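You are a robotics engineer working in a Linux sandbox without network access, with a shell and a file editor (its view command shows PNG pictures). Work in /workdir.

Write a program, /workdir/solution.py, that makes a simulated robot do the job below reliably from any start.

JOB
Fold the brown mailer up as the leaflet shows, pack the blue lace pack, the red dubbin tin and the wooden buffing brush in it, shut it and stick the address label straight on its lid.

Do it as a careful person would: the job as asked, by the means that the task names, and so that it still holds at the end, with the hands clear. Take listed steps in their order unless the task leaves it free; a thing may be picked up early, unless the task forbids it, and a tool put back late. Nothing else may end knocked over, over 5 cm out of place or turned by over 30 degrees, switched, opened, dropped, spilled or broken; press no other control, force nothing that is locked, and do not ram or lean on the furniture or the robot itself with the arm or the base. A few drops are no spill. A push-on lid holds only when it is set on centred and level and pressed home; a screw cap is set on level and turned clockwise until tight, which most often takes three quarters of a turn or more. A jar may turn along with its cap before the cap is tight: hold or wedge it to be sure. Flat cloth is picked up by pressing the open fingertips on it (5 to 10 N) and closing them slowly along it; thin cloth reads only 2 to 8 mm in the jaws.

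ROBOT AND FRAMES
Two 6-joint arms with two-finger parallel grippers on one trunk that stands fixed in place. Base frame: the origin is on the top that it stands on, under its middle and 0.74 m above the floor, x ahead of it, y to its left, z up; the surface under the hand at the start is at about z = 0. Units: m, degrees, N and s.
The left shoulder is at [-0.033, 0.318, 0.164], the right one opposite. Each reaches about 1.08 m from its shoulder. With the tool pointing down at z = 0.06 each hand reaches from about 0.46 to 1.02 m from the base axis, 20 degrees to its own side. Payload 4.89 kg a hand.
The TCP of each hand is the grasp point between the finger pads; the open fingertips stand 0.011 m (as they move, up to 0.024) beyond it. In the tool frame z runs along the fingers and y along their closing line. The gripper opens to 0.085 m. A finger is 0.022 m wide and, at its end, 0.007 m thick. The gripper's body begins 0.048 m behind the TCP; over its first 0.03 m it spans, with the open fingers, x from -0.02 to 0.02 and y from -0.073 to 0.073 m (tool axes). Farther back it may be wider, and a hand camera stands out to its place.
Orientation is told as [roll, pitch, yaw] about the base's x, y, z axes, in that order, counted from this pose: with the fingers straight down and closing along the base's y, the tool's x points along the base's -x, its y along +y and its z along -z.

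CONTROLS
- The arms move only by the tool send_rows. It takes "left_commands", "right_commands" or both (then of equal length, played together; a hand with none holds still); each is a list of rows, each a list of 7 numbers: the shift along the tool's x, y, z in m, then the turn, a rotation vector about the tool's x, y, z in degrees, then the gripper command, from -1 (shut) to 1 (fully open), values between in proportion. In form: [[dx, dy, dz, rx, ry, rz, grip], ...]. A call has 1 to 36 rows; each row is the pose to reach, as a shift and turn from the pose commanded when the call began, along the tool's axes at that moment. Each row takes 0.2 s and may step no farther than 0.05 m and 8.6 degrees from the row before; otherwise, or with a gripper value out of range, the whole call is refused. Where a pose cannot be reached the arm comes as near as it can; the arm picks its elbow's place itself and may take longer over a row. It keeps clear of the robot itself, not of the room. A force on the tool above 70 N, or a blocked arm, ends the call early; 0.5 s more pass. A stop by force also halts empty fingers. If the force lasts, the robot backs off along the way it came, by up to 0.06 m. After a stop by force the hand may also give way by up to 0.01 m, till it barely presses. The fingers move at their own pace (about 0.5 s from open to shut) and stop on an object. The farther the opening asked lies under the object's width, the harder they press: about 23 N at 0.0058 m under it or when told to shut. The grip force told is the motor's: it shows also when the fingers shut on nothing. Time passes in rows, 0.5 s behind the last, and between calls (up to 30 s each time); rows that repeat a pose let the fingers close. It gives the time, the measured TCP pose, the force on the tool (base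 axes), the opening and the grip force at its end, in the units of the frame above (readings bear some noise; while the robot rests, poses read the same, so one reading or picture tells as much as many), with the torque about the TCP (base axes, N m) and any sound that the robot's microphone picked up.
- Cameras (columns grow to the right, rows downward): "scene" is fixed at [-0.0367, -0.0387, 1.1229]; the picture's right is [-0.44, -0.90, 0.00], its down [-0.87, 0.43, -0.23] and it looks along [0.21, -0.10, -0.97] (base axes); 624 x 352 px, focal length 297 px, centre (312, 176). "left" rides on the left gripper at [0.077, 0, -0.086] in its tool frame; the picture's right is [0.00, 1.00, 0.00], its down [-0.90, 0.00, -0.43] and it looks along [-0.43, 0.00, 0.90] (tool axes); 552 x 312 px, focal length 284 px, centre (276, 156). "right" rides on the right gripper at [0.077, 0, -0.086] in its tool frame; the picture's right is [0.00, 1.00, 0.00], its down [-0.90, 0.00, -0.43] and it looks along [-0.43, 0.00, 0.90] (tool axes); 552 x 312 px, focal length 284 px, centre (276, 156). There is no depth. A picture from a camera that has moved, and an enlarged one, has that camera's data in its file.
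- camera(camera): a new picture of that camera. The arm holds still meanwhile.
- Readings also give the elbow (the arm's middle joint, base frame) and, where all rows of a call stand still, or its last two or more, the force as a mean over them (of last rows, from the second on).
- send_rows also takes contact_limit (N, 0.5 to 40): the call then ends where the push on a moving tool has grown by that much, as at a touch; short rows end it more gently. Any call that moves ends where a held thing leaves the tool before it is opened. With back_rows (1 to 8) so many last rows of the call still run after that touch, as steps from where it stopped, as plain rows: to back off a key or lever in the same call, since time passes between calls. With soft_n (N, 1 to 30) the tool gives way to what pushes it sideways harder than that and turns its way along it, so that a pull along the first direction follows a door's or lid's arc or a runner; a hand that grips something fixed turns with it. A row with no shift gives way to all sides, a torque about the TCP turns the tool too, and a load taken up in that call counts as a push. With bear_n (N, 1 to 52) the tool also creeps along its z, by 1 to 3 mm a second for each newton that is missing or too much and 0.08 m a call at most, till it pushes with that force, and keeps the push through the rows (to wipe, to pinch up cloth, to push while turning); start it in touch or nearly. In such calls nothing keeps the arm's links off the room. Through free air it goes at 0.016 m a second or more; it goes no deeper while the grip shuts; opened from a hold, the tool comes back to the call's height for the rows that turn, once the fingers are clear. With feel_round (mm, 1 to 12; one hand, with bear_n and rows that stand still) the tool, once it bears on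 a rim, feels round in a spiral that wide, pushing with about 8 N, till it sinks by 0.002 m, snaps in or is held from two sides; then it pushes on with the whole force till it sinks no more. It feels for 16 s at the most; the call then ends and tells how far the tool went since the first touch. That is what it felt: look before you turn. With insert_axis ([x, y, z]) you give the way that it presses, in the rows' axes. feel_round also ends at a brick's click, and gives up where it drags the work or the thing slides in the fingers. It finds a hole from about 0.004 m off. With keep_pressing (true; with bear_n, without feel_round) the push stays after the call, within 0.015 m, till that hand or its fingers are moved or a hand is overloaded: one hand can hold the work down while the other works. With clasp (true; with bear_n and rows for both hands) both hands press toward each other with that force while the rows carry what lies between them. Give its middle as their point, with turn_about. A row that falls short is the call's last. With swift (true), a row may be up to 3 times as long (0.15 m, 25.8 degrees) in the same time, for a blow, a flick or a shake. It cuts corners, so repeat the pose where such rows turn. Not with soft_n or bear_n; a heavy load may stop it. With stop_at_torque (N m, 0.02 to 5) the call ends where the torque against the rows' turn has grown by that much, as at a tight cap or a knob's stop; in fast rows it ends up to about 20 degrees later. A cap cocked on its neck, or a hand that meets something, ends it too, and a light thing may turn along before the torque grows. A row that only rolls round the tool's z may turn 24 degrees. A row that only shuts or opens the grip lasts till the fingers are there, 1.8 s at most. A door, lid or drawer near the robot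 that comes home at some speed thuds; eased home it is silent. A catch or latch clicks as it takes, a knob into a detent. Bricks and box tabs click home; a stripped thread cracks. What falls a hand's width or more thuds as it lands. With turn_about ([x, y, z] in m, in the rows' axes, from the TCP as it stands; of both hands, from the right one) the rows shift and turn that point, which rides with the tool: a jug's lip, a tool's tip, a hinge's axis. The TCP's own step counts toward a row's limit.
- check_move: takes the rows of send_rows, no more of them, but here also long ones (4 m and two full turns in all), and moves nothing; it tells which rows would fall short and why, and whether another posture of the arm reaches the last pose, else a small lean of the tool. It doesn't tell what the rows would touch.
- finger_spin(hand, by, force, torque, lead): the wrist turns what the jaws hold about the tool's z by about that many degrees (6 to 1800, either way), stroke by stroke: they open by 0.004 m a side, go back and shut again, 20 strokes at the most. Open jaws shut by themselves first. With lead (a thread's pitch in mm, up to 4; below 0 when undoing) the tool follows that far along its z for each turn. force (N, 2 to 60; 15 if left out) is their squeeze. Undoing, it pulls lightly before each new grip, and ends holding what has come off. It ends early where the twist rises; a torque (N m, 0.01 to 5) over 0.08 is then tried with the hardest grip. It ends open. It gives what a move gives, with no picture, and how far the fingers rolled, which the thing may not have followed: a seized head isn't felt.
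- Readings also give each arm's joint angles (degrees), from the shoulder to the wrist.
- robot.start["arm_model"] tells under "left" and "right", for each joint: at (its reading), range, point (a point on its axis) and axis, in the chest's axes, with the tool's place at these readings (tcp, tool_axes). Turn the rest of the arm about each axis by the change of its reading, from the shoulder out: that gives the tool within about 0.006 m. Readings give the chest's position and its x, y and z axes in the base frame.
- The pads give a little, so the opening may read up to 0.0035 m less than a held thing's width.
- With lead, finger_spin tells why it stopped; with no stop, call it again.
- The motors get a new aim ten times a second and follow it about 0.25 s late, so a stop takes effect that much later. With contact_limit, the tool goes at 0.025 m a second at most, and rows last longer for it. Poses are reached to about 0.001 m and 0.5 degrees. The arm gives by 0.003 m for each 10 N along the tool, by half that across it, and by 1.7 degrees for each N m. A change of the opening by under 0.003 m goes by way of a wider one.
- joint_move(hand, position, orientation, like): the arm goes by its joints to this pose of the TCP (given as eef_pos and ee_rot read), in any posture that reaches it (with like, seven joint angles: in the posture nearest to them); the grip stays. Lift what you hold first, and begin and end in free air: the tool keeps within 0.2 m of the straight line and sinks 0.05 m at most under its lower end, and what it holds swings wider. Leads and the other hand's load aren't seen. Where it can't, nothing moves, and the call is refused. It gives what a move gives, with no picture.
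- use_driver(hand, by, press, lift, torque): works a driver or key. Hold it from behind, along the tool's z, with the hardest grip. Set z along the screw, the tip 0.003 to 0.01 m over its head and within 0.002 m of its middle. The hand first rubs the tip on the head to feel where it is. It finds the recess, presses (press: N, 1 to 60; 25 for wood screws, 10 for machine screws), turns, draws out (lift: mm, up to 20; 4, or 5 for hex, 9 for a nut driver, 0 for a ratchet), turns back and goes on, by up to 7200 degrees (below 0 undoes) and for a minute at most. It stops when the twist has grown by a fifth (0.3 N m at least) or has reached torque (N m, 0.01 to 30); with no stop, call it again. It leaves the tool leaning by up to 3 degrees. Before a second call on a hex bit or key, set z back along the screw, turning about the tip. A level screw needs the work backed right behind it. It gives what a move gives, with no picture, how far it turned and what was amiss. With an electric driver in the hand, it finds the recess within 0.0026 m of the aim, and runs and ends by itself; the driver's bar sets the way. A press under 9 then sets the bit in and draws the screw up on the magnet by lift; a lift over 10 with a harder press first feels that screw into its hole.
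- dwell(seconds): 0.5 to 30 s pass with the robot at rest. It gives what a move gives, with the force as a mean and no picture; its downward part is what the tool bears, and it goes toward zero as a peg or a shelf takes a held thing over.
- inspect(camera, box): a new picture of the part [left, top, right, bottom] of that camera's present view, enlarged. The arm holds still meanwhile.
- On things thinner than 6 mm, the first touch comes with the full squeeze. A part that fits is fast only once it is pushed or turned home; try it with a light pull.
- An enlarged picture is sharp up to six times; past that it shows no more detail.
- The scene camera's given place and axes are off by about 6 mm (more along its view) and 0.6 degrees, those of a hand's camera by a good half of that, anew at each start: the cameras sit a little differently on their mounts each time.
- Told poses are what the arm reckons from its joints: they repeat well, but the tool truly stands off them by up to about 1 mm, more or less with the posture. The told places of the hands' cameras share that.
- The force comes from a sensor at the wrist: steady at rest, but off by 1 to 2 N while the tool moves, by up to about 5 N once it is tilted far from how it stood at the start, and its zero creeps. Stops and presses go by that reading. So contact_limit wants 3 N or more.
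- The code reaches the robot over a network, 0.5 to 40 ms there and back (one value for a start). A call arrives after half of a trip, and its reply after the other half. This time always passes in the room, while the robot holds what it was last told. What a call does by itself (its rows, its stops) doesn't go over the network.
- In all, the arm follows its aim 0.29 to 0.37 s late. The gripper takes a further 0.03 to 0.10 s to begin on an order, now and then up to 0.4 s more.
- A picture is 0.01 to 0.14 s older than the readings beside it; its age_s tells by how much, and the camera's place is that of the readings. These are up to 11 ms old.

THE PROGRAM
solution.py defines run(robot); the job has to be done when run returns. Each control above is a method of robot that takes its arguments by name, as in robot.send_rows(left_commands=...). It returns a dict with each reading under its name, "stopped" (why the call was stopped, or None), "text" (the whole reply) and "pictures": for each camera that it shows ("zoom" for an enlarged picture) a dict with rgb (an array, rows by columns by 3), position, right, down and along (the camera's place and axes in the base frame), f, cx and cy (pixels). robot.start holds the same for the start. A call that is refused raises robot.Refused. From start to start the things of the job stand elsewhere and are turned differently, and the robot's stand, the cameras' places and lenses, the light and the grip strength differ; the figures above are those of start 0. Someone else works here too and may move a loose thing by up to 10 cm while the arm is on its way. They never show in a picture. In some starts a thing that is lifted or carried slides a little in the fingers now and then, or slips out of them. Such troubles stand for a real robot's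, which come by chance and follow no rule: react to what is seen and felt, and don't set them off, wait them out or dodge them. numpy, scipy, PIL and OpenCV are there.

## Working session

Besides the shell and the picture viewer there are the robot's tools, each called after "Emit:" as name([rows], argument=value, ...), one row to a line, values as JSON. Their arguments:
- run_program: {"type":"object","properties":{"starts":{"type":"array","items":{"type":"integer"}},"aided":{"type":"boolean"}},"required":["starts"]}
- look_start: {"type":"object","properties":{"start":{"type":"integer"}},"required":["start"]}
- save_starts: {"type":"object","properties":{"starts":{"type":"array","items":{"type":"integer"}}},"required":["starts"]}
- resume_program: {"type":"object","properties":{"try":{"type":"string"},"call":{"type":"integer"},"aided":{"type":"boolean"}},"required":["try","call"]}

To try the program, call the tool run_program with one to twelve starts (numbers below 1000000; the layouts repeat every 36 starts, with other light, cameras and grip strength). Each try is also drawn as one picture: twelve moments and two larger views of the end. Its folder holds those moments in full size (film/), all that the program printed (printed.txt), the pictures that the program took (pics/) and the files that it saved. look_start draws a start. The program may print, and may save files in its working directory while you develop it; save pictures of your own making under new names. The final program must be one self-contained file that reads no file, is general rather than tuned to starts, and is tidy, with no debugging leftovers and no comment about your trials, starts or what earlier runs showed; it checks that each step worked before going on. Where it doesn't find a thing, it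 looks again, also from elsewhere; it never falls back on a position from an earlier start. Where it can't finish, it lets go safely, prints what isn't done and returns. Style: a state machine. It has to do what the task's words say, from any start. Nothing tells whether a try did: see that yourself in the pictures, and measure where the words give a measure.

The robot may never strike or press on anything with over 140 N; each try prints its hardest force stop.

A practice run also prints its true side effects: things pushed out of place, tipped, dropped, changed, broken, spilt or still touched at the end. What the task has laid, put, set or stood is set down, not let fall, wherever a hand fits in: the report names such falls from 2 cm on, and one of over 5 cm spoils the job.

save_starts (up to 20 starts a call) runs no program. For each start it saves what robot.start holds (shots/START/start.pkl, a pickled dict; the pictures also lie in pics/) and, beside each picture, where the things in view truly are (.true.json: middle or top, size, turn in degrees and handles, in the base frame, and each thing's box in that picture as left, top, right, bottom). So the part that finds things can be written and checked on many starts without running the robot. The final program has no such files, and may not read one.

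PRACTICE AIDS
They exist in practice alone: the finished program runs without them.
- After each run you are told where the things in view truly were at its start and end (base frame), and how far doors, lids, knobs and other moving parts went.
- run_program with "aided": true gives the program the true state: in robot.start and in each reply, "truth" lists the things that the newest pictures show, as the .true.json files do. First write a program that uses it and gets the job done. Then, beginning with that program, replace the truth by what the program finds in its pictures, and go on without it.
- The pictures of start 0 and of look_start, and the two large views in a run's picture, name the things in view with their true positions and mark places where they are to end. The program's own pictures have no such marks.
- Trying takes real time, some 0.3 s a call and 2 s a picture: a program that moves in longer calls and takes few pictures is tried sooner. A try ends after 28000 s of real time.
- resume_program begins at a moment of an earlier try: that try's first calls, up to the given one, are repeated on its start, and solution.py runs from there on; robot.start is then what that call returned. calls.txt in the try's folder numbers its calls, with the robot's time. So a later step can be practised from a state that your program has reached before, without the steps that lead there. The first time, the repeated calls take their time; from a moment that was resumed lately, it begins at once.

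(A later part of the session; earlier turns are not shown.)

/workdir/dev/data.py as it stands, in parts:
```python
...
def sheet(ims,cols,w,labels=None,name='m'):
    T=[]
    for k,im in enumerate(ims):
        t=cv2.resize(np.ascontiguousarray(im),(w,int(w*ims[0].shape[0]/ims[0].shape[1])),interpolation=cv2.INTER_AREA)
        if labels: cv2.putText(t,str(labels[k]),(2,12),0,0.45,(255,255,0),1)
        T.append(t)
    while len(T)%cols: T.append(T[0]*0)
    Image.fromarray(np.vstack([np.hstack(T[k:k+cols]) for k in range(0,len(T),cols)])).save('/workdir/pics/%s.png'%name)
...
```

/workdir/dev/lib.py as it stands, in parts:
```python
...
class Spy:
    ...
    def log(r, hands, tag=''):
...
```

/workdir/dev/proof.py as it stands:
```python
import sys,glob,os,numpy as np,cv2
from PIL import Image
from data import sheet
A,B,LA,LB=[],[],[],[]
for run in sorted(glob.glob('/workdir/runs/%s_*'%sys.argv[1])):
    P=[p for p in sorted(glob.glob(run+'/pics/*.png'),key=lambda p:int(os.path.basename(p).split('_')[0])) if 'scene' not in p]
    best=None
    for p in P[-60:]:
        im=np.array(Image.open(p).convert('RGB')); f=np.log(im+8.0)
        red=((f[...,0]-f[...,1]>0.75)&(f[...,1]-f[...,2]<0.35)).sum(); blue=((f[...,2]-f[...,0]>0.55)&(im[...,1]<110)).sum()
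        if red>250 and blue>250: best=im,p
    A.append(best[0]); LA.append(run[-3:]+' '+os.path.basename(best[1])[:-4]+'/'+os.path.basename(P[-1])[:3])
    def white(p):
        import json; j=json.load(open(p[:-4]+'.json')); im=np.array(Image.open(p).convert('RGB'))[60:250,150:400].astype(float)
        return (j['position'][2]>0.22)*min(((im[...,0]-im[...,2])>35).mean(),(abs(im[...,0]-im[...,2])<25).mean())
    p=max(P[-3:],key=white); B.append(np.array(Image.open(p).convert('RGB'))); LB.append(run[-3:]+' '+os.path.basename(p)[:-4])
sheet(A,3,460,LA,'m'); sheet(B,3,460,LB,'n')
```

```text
truly, at the end (base frame, m): brown mailer middle [0.076, -0.171, 0.002], turned -90.0 degrees; brown mailer inside top [0.08, -0.171, 0.003], turned -90.0 degrees; wooden buffing brush middle [0.29, -0.438, 0.019], turned 17.0 degrees; address label middle [0.102, 0.181, 0.075], turned -90.0 degrees; brown mailer back wall middle [0.174, -0.171, 0.002], turned to -0.0 degrees (shut 90.0, open 0.0); brown mailer left back ear middle [0.172, -0.044, 0.002], turned to 0.0 degrees (shut 90.0, open 0.0); brown mailer left outer wall middle [0.076, -0.029, 0.002], turned to -0.0 degrees (shut 90.0, open 0.0); brown mailer lid middle [0.269, -0.17, 0.002], turned to -0.0 degrees (shut 90.0, open 0.0); brown mailer front wall middle [-0.021, -0.171, 0.002], turned to 0.0 degrees (shut 90.0, open 0.0); brown mailer right back ear middle [0.172, -0.297, 0.002], turned to 0.0 degrees (shut 90.0, open 0.0); brown mailer right outer wall middle [0.076, -0.313, 0.002], turned to -0.0 degrees (shut 90.0, open 0.0); brown mailer left wall top middle [0.076, 0.013, 0.002], turned to 0.0 degrees (shut 90.0, open 0.0); brown mailer left lid wing middle [0.269, -0.05, 0.002], turned to 0.0 degrees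 (shut 90.0, open 0.0); brown mailer left front ear middle [-0.02, -0.044, 0.002], turned to -0.0 degrees (shut 90.0, open 0.0); brown mailer right lid wing middle [0.269, -0.291, 0.002], turned to 0.0 degrees (shut 90.0, open 0.0); brown mailer right front ear middle [-0.02, -0.297, 0.002], turned to -0.0 degrees (shut 90.0, open 0.0)
truly, parts that move: brown mailer tuck flap turns from 90 (shut) to 0 (open) degrees: -0 at the start, -0 to -0 on the way, -0 at the end; brown mailer left lid wing turns from 90 (shut) to 0 (open) degrees: 0 at the start, 0 to 0 on the way, 0 at the end; brown mailer lid turns from 90 (shut) to 0 (open) degrees: -0 at the start, -0 to -0 on the way, -0 at the end; brown mailer left back ear turns from 90 (shut) to 0 (open) degrees: 0 at the start, 0 to 0 on the way, 0 at the end; brown mailer back wall turns from 90 (shut) to 0 (open) degrees: -0 at the start, -0 to -0 on the way, -0 at the end; brown mailer right lid wing turns from 90 (shut) to 0 (open) degrees: 0 at the start, 0 to 0 on the way, 0 at the end; brown mailer left outer wall turns from 90 (shut) to 0 (open) degrees: -0 at the start, -0 to -0 on the way, -0 at the end; brown mailer left inner wall turns from 90 (shut) to 0 (open) degrees: 0 at the start, 0 to 0 on the way, 0 at the end
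probe [[-95.0, -925.0], [720.0, 1070.0]] [[-1000.0, -950.0], [745.0, 1095.0]] {'leaflet': [489, -151, -94], 'board': [314, -525, 15], 'feeder': [103, 181, -90], 'label': [103, 181, -90], 'lace pack': [339, -611, 101], 'dubbin tin': [318, -524, -11], 'buffing brush': [292, -438, 108], 'm': [77, -171, -90]}

start 312: the program ran to its end; ended at 125 s after 39 calls; force stops 0; side effects: none; picture: runs/118_start312/film.png
truly, at the start (base frame, m): brown mailer middle [0.303, -0.341, 0.002], turned 96.0 degrees; blue lace pack middle [0.099, -0.828, 0.018], turned 4.0 degrees; red dubbin tin middle [0.091, -0.738, 0.018], turned 0.0 degrees; wooden buffing brush middle [0.073, -0.65, 0.019], turned 11.0 degrees; address label middle [0.109, 0.101, 0.075], turned -101.0 degrees; mailer leaflet middle [0.581, -0.268, 0.133], turned -87.0 degrees; brown mailer left inner wall middle [0.325, -0.565, 0.002], turned to 0.0 degrees (shut 90.0, open 0.0); brown mailer right front ear middle [0.386, -0.205, 0.002], turned to -0.0 degrees (shut 90.0, open 0.0); goods board middle [0.086, -0.739, 0.005], turned 8.0 degrees; brown mailer left wall top middle [0.321, -0.524, 0.002], turned to 0.0 degrees (shut 90.0, open 0.0); brown mailer left outer wall middle [0.317, -0.482, 0.002], turned to -0.0 degrees (shut 90.0, open 0.0); brown mailer front wall middle [0.399, -0.331, 0.002], turned to 0.0 degrees (shut 90.0, open 0.0); brown mailer left back ear middle [0.22, -0.476, 0.002], turned to 0.0 degrees (shut 90.0, open 0.0); brown mailer left front ear middle [0.411, -0.457, 0.002], turned to -0.0 degrees (shut 90.0, open 0.0); label feeder middle [0.145, 0.094, 0.038], turned -101.0 degrees
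truly, at the end (base frame, m): brown mailer middle [0.303, -0.341, 0.002], turned 96.0 degrees; blue lace pack middle [0.099, -0.828, 0.018], turned 4.0 degrees; brown mailer inside top [0.299, -0.341, 0.003], turned 96.0 degrees; red dubbin tin middle [0.091, -0.738, 0.018], turned 0.0 degrees; wooden buffing brush middle [0.073, -0.65, 0.019], turned 11.0 degrees; address label middle [0.109, 0.101, 0.075], turned -101.0 degrees; brown mailer back wall middle [0.205, -0.351, 0.002], turned to -0.0 degrees (shut 90.0, open 0.0); brown mailer front wall middle [0.399, -0.331, 0.002], turned to 0.0 degrees (shut 90.0, open 0.0); brown mailer right back ear middle [0.194, -0.225, 0.002], turned to 0.0 degrees (shut 90.0, open 0.0); brown mailer right outer wall middle [0.288, -0.2, 0.002], turned to -0.0 degrees (shut 90.0, open 0.0); brown mailer left back ear middle [0.22, -0.476, 0.002], turned to 0.0 degrees (shut 90.0, open 0.0); brown mailer left outer wall middle [0.317, -0.482, 0.002], turned to -0.0 degrees (shut 90.0, open 0.0); brown mailer lid middle [0.11, -0.36, 0.002], turned to -0.0 degrees (shut 90.0, open 0.0); brown mailer right front ear middle [0.386, -0.205, 0.002], turned to -0.0 degrees (shut 90.0, open 0.0); brown mailer right wall top middle [0.284, -0.158, 0.002], turned to 0.0 degrees (shut 90.0, open 0.0); brown mailer left front ear middle [0.411, -0.457, 0.002], turned to -0.0 degrees (shut 90.0, open 0.0)
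truly, parts that move: brown mailer left inner wall turns from 90 (shut) to 0 (open) degrees: 0 at the start, 0 to 0 on the way, 0 at the end; brown mailer right front ear turns from 90 (shut) to 0 (open) degrees: -0 at the start, -0 to -0 on the way, -0 at the end; brown mailer left wall top turns from 90 (shut) to 0 (open) degrees: 0 at the start, 0 to 0 on the way, 0 at the end; brown mailer left outer wall turns from 90 (shut) to 0 (open) degrees: -0 at the start, -0 to -0 on the way, -0 at the end; brown mailer front wall turns from 90 (shut) to 0 (open) degrees: 0 at the start, 0 to 0 on the way, 0 at the end; brown mailer left back ear turns from 90 (shut) to 0 (open) degrees: 0 at the start, 0 to 0 on the way, 0 at the end; brown mailer left front ear turns from 90 (shut) to 0 (open) degrees: -0 at the start, -0 to -0 on the way, -0 at the end; brown mailer right lid wing turns from 90 (shut) to 0 (open) degrees: 0 at the start, 0 to 0 on the way, 0 at the end
probe [[-90.0, -1015.0], [715.0, 970.0]] [[-1000.0, -1040.0], [740.0, 995.0]] {'leaflet': [484, -272, -87], 'board': [87, -739, 8], 'feeder': [110, 101, -101], 'label': [110, 101, -101], 'lace pack': [98, -828, 95], 'dubbin tin': [92, -736, -6], 'buffing brush': [73, -650, 102], 'm': [302, -341, 96]}

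start 313: the program ran to its end; ended at 90 s after 37 calls; force stops 0; side effects: none; picture: runs/118_start313/film.png
truly, at the start (base frame, m): brown mailer middle [0.074, -0.234, 0.002], turned -29.0 degrees; blue lace pack middle [0.321, -0.768, 0.018], turned 46.0 degrees; brown mailer inside top [0.076, -0.23, 0.003], turned -29.0 degrees; red dubbin tin middle [0.255, -0.707, 0.018], turned 42.0 degrees; wooden buffing brush middle [0.183, -0.653, 0.019], turned 53.0 degrees; address label middle [0.08, 0.139, 0.075], turned -72.0 degrees; goods board middle [0.252, -0.71, 0.005], turned 50.0 degrees; mailer leaflet middle [0.507, -0.257, 0.133], turned -90.0 degrees; brown mailer right lid wing middle [0.274, -0.124, 0.002], turned to 0.0 degrees (shut 90.0, open 0.0); brown mailer tuck flap middle [0.213, 0.016, 0.002], turned to -0.0 degrees (shut 90.0, open 0.0); brown mailer right back ear middle [0.232, -0.211, 0.002], turned to 0.0 degrees (shut 90.0, open 0.0); brown mailer lid middle [0.169, -0.065, 0.002], turned to -0.0 degrees (shut 90.0, open 0.0)
truly, at the end (base frame, m): brown mailer middle [0.074, -0.234, 0.002], turned -29.0 degrees; blue lace pack middle [0.321, -0.768, 0.018], turned 46.0 degrees; brown mailer inside top [0.076, -0.23, 0.003], turned -29.0 degrees; address label middle [0.08, 0.139, 0.075], turned -72.0 degrees; brown mailer lid middle [0.169, -0.065, 0.002], turned to -0.0 degrees (shut 90.0, open 0.0); brown mailer back wall middle [0.122, -0.149, 0.002], turned to -0.0 degrees (shut 90.0, open 0.0); brown mailer tuck flap middle [0.213, 0.016, 0.002], turned to -0.0 degrees (shut 90.0, open 0.0); brown mailer right lid wing middle [0.274, -0.124, 0.002], turned to 0.0 degrees (shut 90.0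, open 0.0); brown mailer left lid wing middle [0.063, -0.006, 0.002], turned to 0.0 degrees (shut 90.0, open 0.0); brown mailer left outer wall middle [-0.05, -0.165, 0.002], turned to -0.0 degrees (shut 90.0, open 0.0); brown mailer left back ear middle [0.011, -0.088, 0.002], turned to 0.0 degrees (shut 90.0, open 0.0); brown mailer right back ear middle [0.232, -0.211, 0.002], turned to 0.0 degrees (shut 90.0, open 0.0); brown mailer left wall top middle [-0.086, -0.144, 0.002], turned to 0.0 degrees (shut 90.0, open 0.0); brown mailer front wall middle [0.027, -0.319, 0.002], turned to 0.0 degrees (shut 90.0, open 0.0); brown mailer left front ear middle [-0.083, -0.256, 0.002], turned to -0.0 degrees (shut 90.0, open 0.0); brown mailer left inner wall middle [-0.122, -0.124, 0.002], turned to 0.0 degrees (shut 90.0, open 0.0)
truly, parts that move: brown mailer right lid wing turns from 90 (shut) to 0 (open) degrees: 0 at the start, 0 to 0 on the way, 0 at the end; brown mailer tuck flap turns from 90 (shut) to 0 (open) degrees: -0 at the start, -0 to -0 on the way, -0 at the end; brown mailer right back ear turns from 90 (shut) to 0 (open) degrees: 0 at the start, 0 to 0 on the way, 0 at the end; brown mailer lid turns from 90 (shut) to 0 (open) degrees: -0 at the start, -0 to -0 on the way, -0 at the end; brown mailer left lid wing turns from 90 (shut) to 0 (open) degrees: 0 at the start, 0 to 0 on the way, 0 at the end; brown mailer left back ear turns from 90 (shut) to 0 (open) degrees: 0 at the start, 0 to 0 on the way, 0 at the end; brown mailer back wall turns from 90 (shut) to 0 (open) degrees: -0 at the start, -0 to -0 on the way, -0 at the end; brown mailer left outer wall turns from 90 (shut) to 0 (open) degrees: -0 at the start, -0 to -0 on the way, -0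 at the end
probe [[-145.0, -970.0], [670.0, 1020.0]] [[-1000.0, -995.0], [695.0, 1045.0]] {'leaflet': [410, -254, -90], 'board': [253, -709, 50], 'feeder': [82, 139, -73], 'label': [82, 139, -73], 'lace pack': [322, -768, 136], 'dubbin tin': [256, -706, 0], 'buffing brush': [184, -652, 144], 'm': [75, -233, -29]}

start 316: the program ran to its end; ended at 98 s after 38 calls; force stops 0; side effects: none; picture: runs/118_start316/film.png
truly, at the start (base frame, m): brown mailer middle [0.264, -0.175, 0.002], turned 120.0 degrees; brown mailer inside top [0.261, -0.177, 0.003], turned 120.0 degrees; red dubbin tin middle [0.208, -0.655, 0.018], turned -83.0 degrees; wooden buffing brush middle [0.294, -0.627, 0.019], turned -72.0 degrees; address label middle [0.105, 0.16, 0.075], turned -76.0 degrees; mailer leaflet middle [0.561, -0.169, 0.133], turned -89.0 degrees; brown mailer front wall middle [0.348, -0.126, 0.002], turned to 0.0 degrees (shut 90.0, open 0.0); goods board middle [0.207, -0.651, 0.005], turned -75.0 degrees; brown mailer left front ear middle [0.411, -0.236, 0.002], turned to -0.0 degrees (shut 90.0, open 0.0); brown mailer right front ear middle [0.284, -0.018, 0.002], turned to -0.0 degrees (shut 90.0, open 0.0); brown mailer left outer wall middle [0.336, -0.298, 0.002], turned to -0.0 degrees (shut 90.0, open 0.0); brown mailer left wall top middle [0.357, -0.334, 0.002], turned to 0.0 degrees (shut 90.0, open 0.0); brown mailer right outer wall middle [0.193, -0.053, 0.002], turned to -0.0 degrees (shut 90.0, open 0.0)
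truly, at the end (base frame, m): brown mailer middle [0.264, -0.175, 0.002], turned 120.0 degrees; blue lace pack middle [0.12, -0.674, 0.018], turned -79.0 degrees; brown mailer inside top [0.261, -0.177, 0.003], turned 120.0 degrees; address label middle [0.105, 0.16, 0.075], turned -76.0 degrees; brown mailer back wall middle [0.18, -0.225, 0.002], turned to -0.0 degrees (shut 90.0, open 0.0); brown mailer front wall middle [0.348, -0.126, 0.002], turned to 0.0 degrees (shut 90.0, open 0.0); brown mailer left back ear middle [0.245, -0.333, 0.002], turned to 0.0 degrees (shut 90.0, open 0.0); brown mailer left outer wall middle [0.336, -0.298, 0.002], turned to -0.0 degrees (shut 90.0, open 0.0); brown mailer right back ear middle [0.118, -0.114, 0.002], turned to 0.0 degrees (shut 90.0, open 0.0); brown mailer right outer wall middle [0.193, -0.053, 0.002], turned to -0.0 degrees (shut 90.0, open 0.0); brown mailer lid middle [0.097, -0.273, 0.002], turned to -0.0 degrees (shut 90.0, open 0.0); brown mailer left front ear middle [0.411, -0.236, 0.002], turned to -0.0 degrees (shut 90.0, open 0.0); brown mailer left wall top middle [0.357, -0.334, 0.002], turned to 0.0 degrees (shut 90.0, open 0.0); brown mailer right front ear middle [0.284, -0.018, 0.002], turned to -0.0 degrees (shut 90.0, open 0.0); brown mailer right wall top middle [0.172, -0.017, 0.002], turned to 0.0 degrees (shut 90.0, open 0.0); brown mailer left lid wing middle [0.158, -0.377, 0.002], turned to 0.0 degrees (shut 90.0, open 0.0)
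truly, parts that move: brown mailer front wall turns from 90 (shut) to 0 (open) degrees: 0 at the start, 0 to 0 on the way, 0 at the end; brown mailer left front ear turns from 90 (shut) to 0 (open) degrees: -0 at the start, -0 to -0 on the way, -0 at the end; brown mailer right front ear turns from 90 (shut) to 0 (open) degrees: -0 at the start, -0 to -0 on the way, -0 at the end; brown mailer left outer wall turns from 90 (shut) to 0 (open) degrees: -0 at the start, -0 to -0 on the way, -0 at the end; brown mailer left wall top turns from 90 (shut) to 0 (open) degrees: 0 at the start, 0 to 0 on the way, 0 at the end; brown mailer right outer wall turns from 90 (shut) to 0 (open) degrees: -0 at the start, -0 to -0 on the way, -0 at the end; brown mailer right inner wall turns from 90 (shut) to 0 (open) degrees: 0 at the start, 0 to 0 on the way, 0 at the end; brown mailer right wall top turns from 90 (shut) to 0 (open) degrees: 0 at the start, 0 to 0 on the way, 0 at the end
probe [[-95.0, -920.0], [720.0, 1065.0]] [[-1000.0, -945.0], [745.0, 1090.0]] {'leaflet': [464, -169, -90], 'board': [209, -651, 105], 'feeder': [106, 162, -76], 'label': [106, 162, -76], 'lace pack': [124, -674, 11], 'dubbin tin': [210, -654, 13], 'buffing brush': [295, -627, 18], 'm': [264, -175, 120]}

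start 320: the program ran to its end; ended at 114 s after 46 calls; force stops 0; side effects: none; picture: runs/118_start320/film.png
truly, at the start (base frame, m): brown mailer middle [0.123, 0.218, 0.002], turned 107.0 degrees; blue lace pack middle [0.246, 0.621, 0.018], turned 79.0 degrees; brown mailer inside top [0.119, 0.217, 0.003], turned 107.0 degrees; red dubbin tin middle [0.158, 0.637, 0.018], turned 75.0 degrees; wooden buffing brush middle [0.068, 0.643, 0.019], turned 86.0 degrees; address label middle [0.135, -0.132, 0.075], turned 95.0 degrees; goods board middle [0.157, 0.632, 0.005], turned 83.0 degrees; brown mailer left front ear middle [0.253, 0.126, 0.002], turned to -0.0 degrees (shut 90.0, open 0.0); brown mailer left inner wall middle [0.191, 0.003, 0.002], turned to 0.0 degrees (shut 90.0, open 0.0); brown mailer left wall top middle [0.178, 0.043, 0.002], turned to 0.0 degrees (shut 90.0, open 0.0)
truly, at the end (base frame, m): brown mailer middle [0.123, 0.218, 0.002], turned 107.0 degrees; blue lace pack middle [0.246, 0.621, 0.018], turned 79.0 degrees; brown mailer inside top [0.119, 0.217, 0.003], turned 107.0 degrees; red dubbin tin middle [0.158, 0.637, 0.018], turned 75.0 degrees; wooden buffing brush middle [0.068, 0.643, 0.019], turned 86.0 degrees; address label middle [0.135, -0.132, 0.075], turned 95.0 degrees; brown mailer lid middle [-0.062, 0.16, 0.002], turned to -0.0 degrees (shut 90.0, open 0.0); brown mailer back wall middle [0.03, 0.189, 0.002], turned to -0.0 degrees (shut 90.0, open 0.0); brown mailer right lid wing middle [-0.097, 0.275, 0.002], turned to 0.0 degrees (shut 90.0, open 0.0); brown mailer right back ear middle [-0.007, 0.31, 0.002], turned to 0.0 degrees (shut 90.0, open 0.0); brown mailer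 tuck flap middle [-0.15, 0.132, 0.002], turned to -0.0 degrees (shut 90.0, open 0.0); brown mailer left lid wing middle [-0.025, 0.045, 0.002], turned to 0.0 degrees (shut 90.0, open 0.0); brown mailer left back ear middle [0.069, 0.068, 0.002], turned to 0.0 degrees (shut 90.0, open 0.0); brown mailer right outer wall middle [0.08, 0.353, 0.002], turned to -0.0 degrees (shut 90.0, open 0.0); mailer leaflet middle [-0.321, 0.209, 0.133], turned 87.0 degrees; brown mailer left outer wall middle [0.166, 0.083, 0.002], turned to -0.0 degrees (shut 90.0, open 0.0)
truly, parts that move: brown mailer left front ear turns from 90 (shut) to 0 (open) degrees: -0 at the start, -0 to -0 on the way, -0 at the end; brown mailer left inner wall turns from 90 (shut) to 0 (open) degrees: 0 at the start, 0 to 0 on the way, 0 at the end; brown mailer left wall top turns from 90 (shut) to 0 (open) degrees: 0 at the start, 0 to 0 on the way, 0 at the end; brown mailer front wall turns from 90 (shut) to 0 (open) degrees: 0 at the start, 0 to 0 on the way, 0 at the end; brown mailer right front ear turns from 90 (shut) to 0 (open) degrees: -0 at the start, -0 to -0 on the way, -0 at the end; brown mailer left outer wall turns from 90 (shut) to 0 (open) degrees: -0 at the start, -0 to -0 on the way, -0 at the end; brown mailer right outer wall turns from 90 (shut) to 0 (open) degrees: -0 at the start, -0 to -0 on the way, -0 at the end; brown mailer left back ear turns from 90 (shut) to 0 (open) degrees: 0 at the start, 0 to 0 on the way, 0 at the end
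probe [[-465.0, -1020.0], [345.0, 970.0]] [[-490.0, -1045.0], [1000.0, 995.0]] {'leaflet': [-227, 204, 87], 'board': [157, 632, 83], 'feeder': [136, -131, 95], 'label': [136, -131, 95], 'lace pack': [246, 622, 170], 'dubbin tin': [159, 635, -4], 'buffing brush': [68, 643, 176], 'm': [122, 218, 108]}
```

```bash
cd /workdir; cp dev/sol_v5.py solution.py; grep -n -i "truth\|probe\|open(" solution.py | head; awk 'length($0)>125' solution.py | wc -l; python -c "import solution; print(solution.run)"; diff dev/sol_v4.py solution.py | grep -c '^>'; diff solution.py /tmp/probe5.py
```

```text
0
<function run at 0x7f524ddb1760>
16
2505a2506,2508
>             if "truth" in self.robot.start and (self.surveyed or self.setbacks > 1):
>                 return print("probe", self.room.table.tolist(), self.room.walls.round().tolist(),
>                              {n: np.round(spot_of(T)).astype(int).tolist() for n, T in {**self.room.frames, "m": self.room.mailer}.items()})
```

```bash
cd /workdir/dev; sed -e "s#%s_\*'%sys.argv\[1\])):#103_*')):\n    if run.endswith('278'): continue#" proof.py > proof3.py; timeout 60 python proof3.py; cmp sol_v5.py ../solution.py && echo clean
```

```text
clean
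```

View /workdir/pics/m.png

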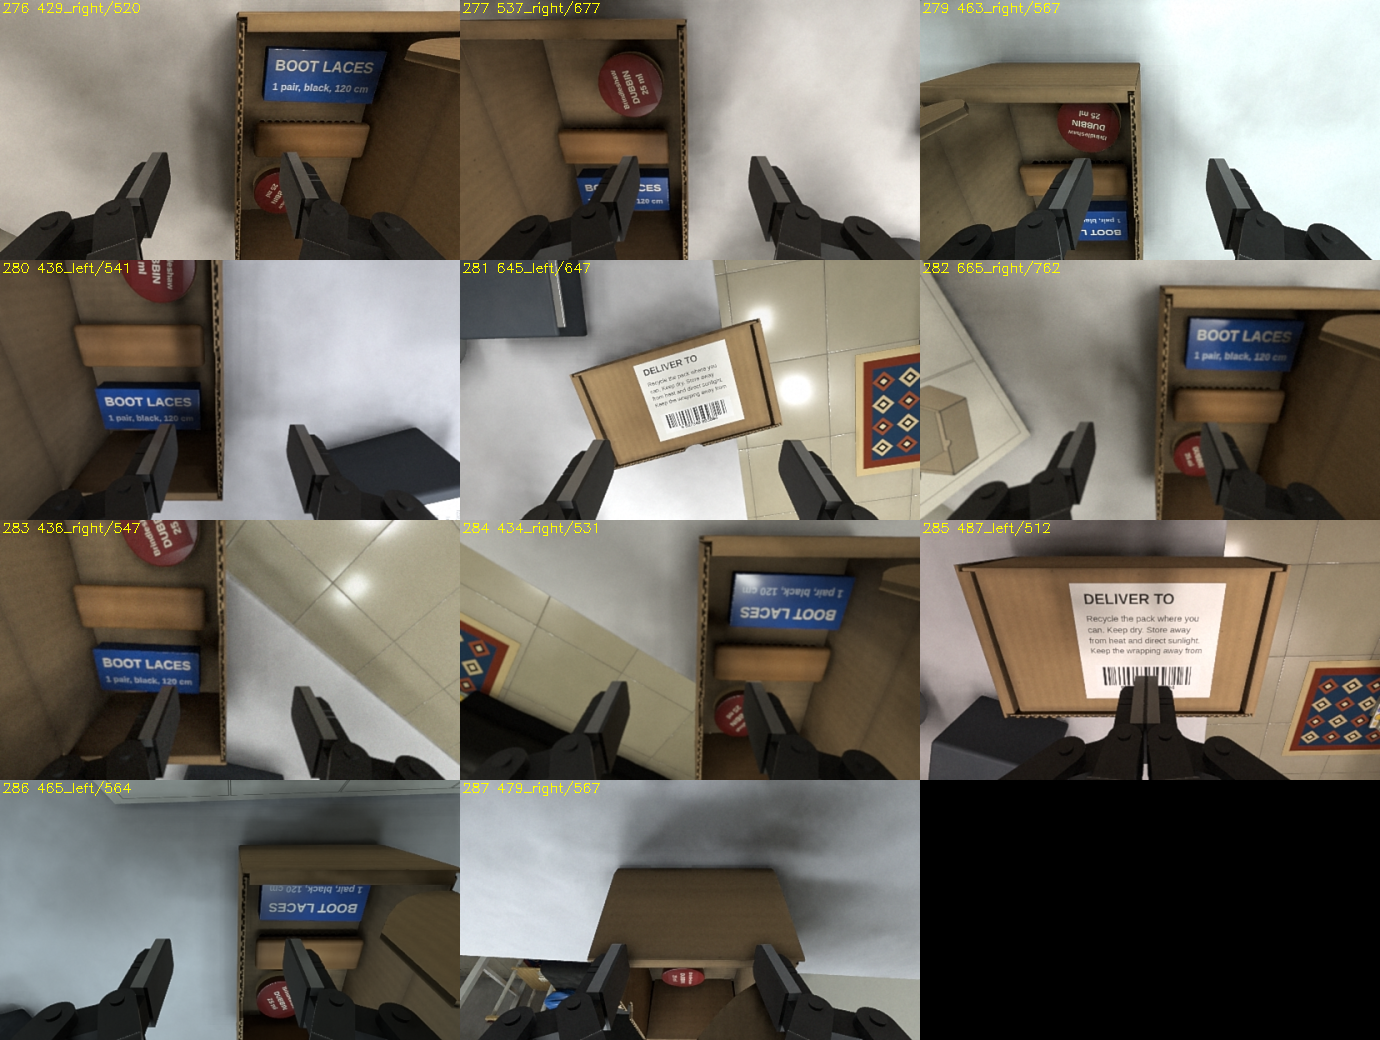

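View /workdir/pics/n.png

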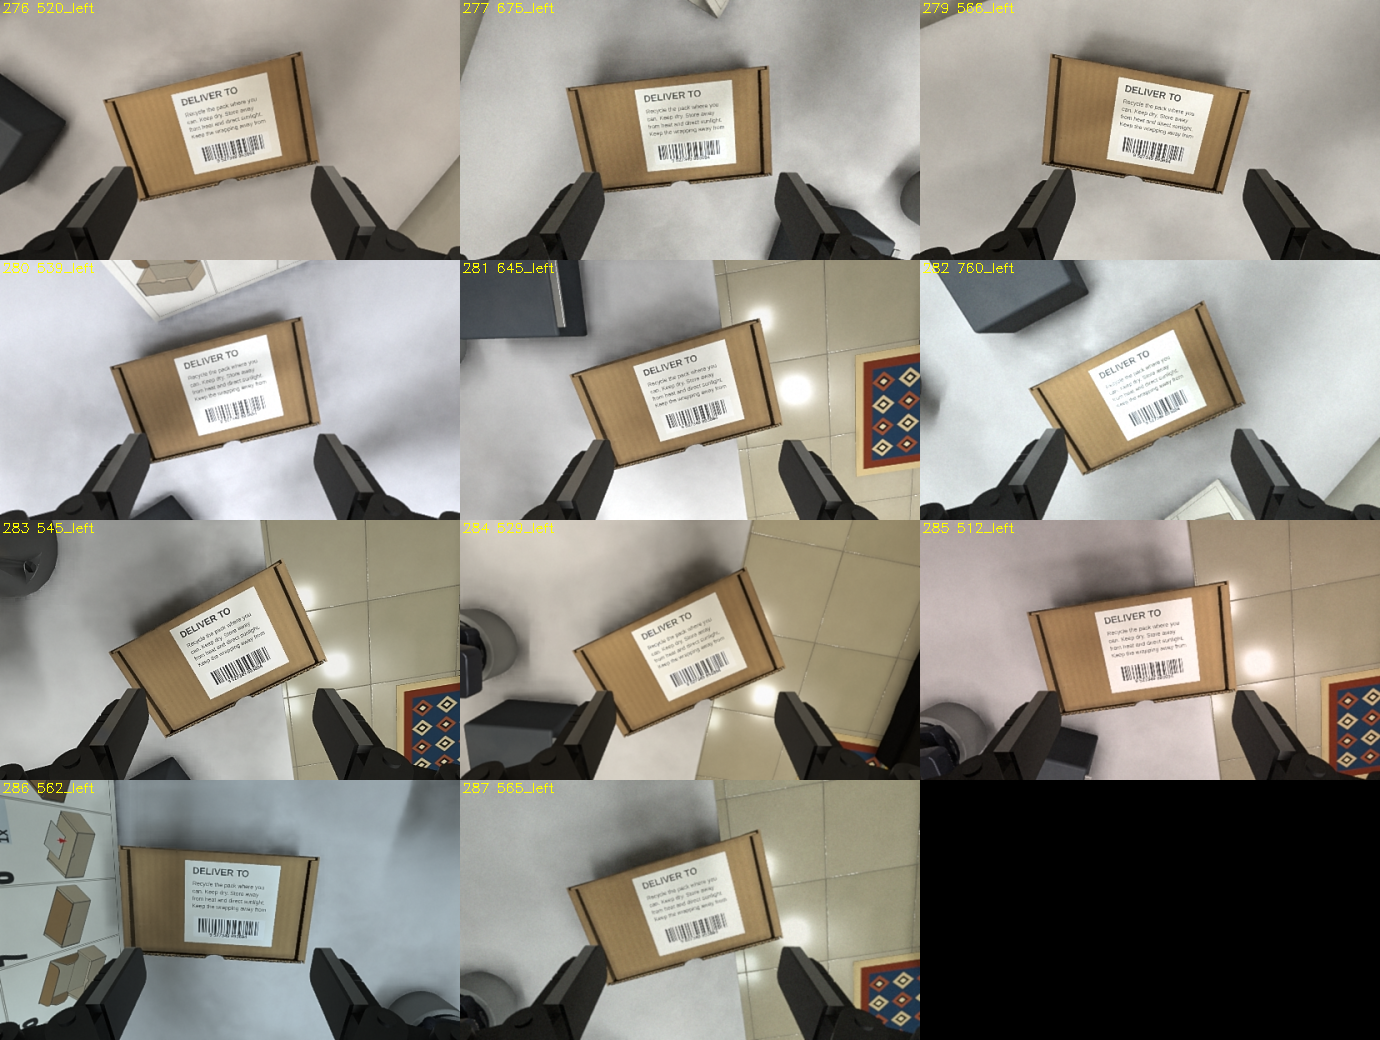

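```bash
cd /workdir/dev; cat > proof4.py <<'E'
import glob,os,json,numpy as np
from PIL import Image
from data import sheet
A,L=[],[]
for s in (281,285,287):
    P=[p for p in sorted(glob.glob(f'/workdir/runs/103_start{s}/pics/*.png'),key=lambda p:int(os.path.basename(p).split('_')[0])) if 'scene' not in p]
    n=int(os.path.basename(P[-1])[:3]); c=[]
    for p in P:
        k=int(os.path.basename(p)[:3])
        if n-160<k<n-85:
            im=np.array(Image.open(p).convert('RGB')); f=np.log(im[:,100:450]+8.0)
            red=((f[...,0]-f[...,1]>0.75)&(f[...,1]-f[...,2]<0.35)).sum(); blue=((f[...,2]-f[...,0]>0.55)).sum()
            c.append((min(red,blue),p))
    for _,p in sorted(c)[-3:]: A.append(np.array(Image.open(p).convert('RGB'))); L.append(f'{s} '+os.path.basename(p))
sheet(A,3,400,L,'m')
E
timeout 60 python proof4.py; cmp sol_v5.py ../solution.py && echo clean
```

```text
clean
```

View /workdir/pics/m.png

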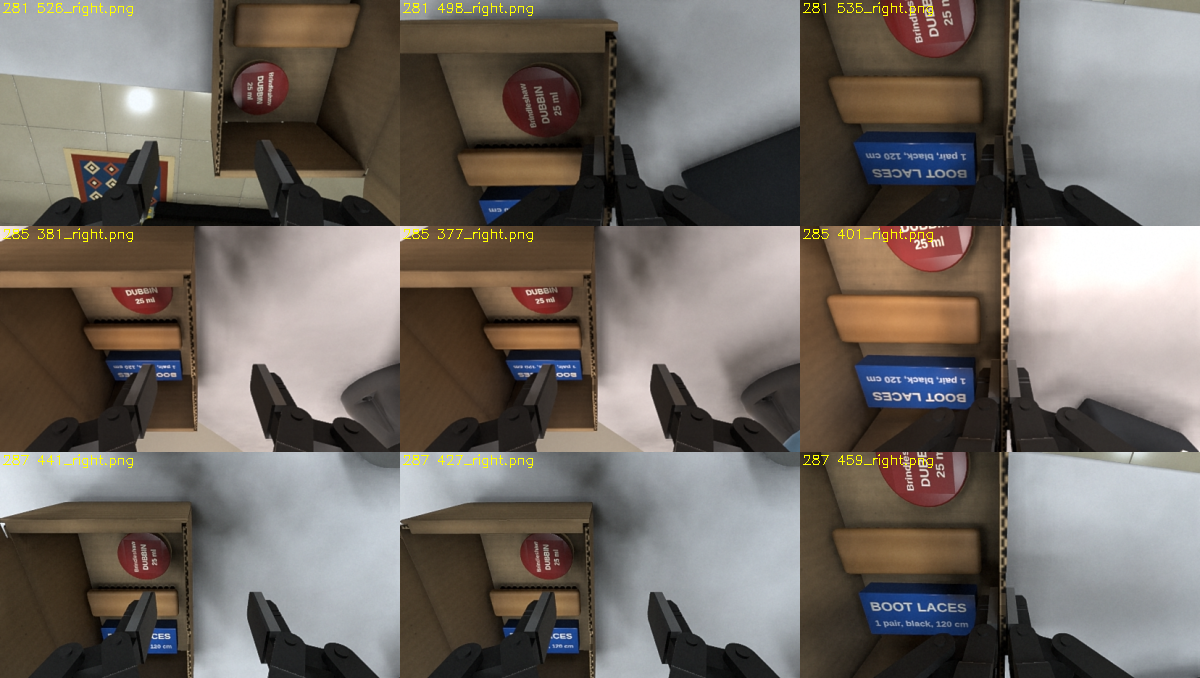

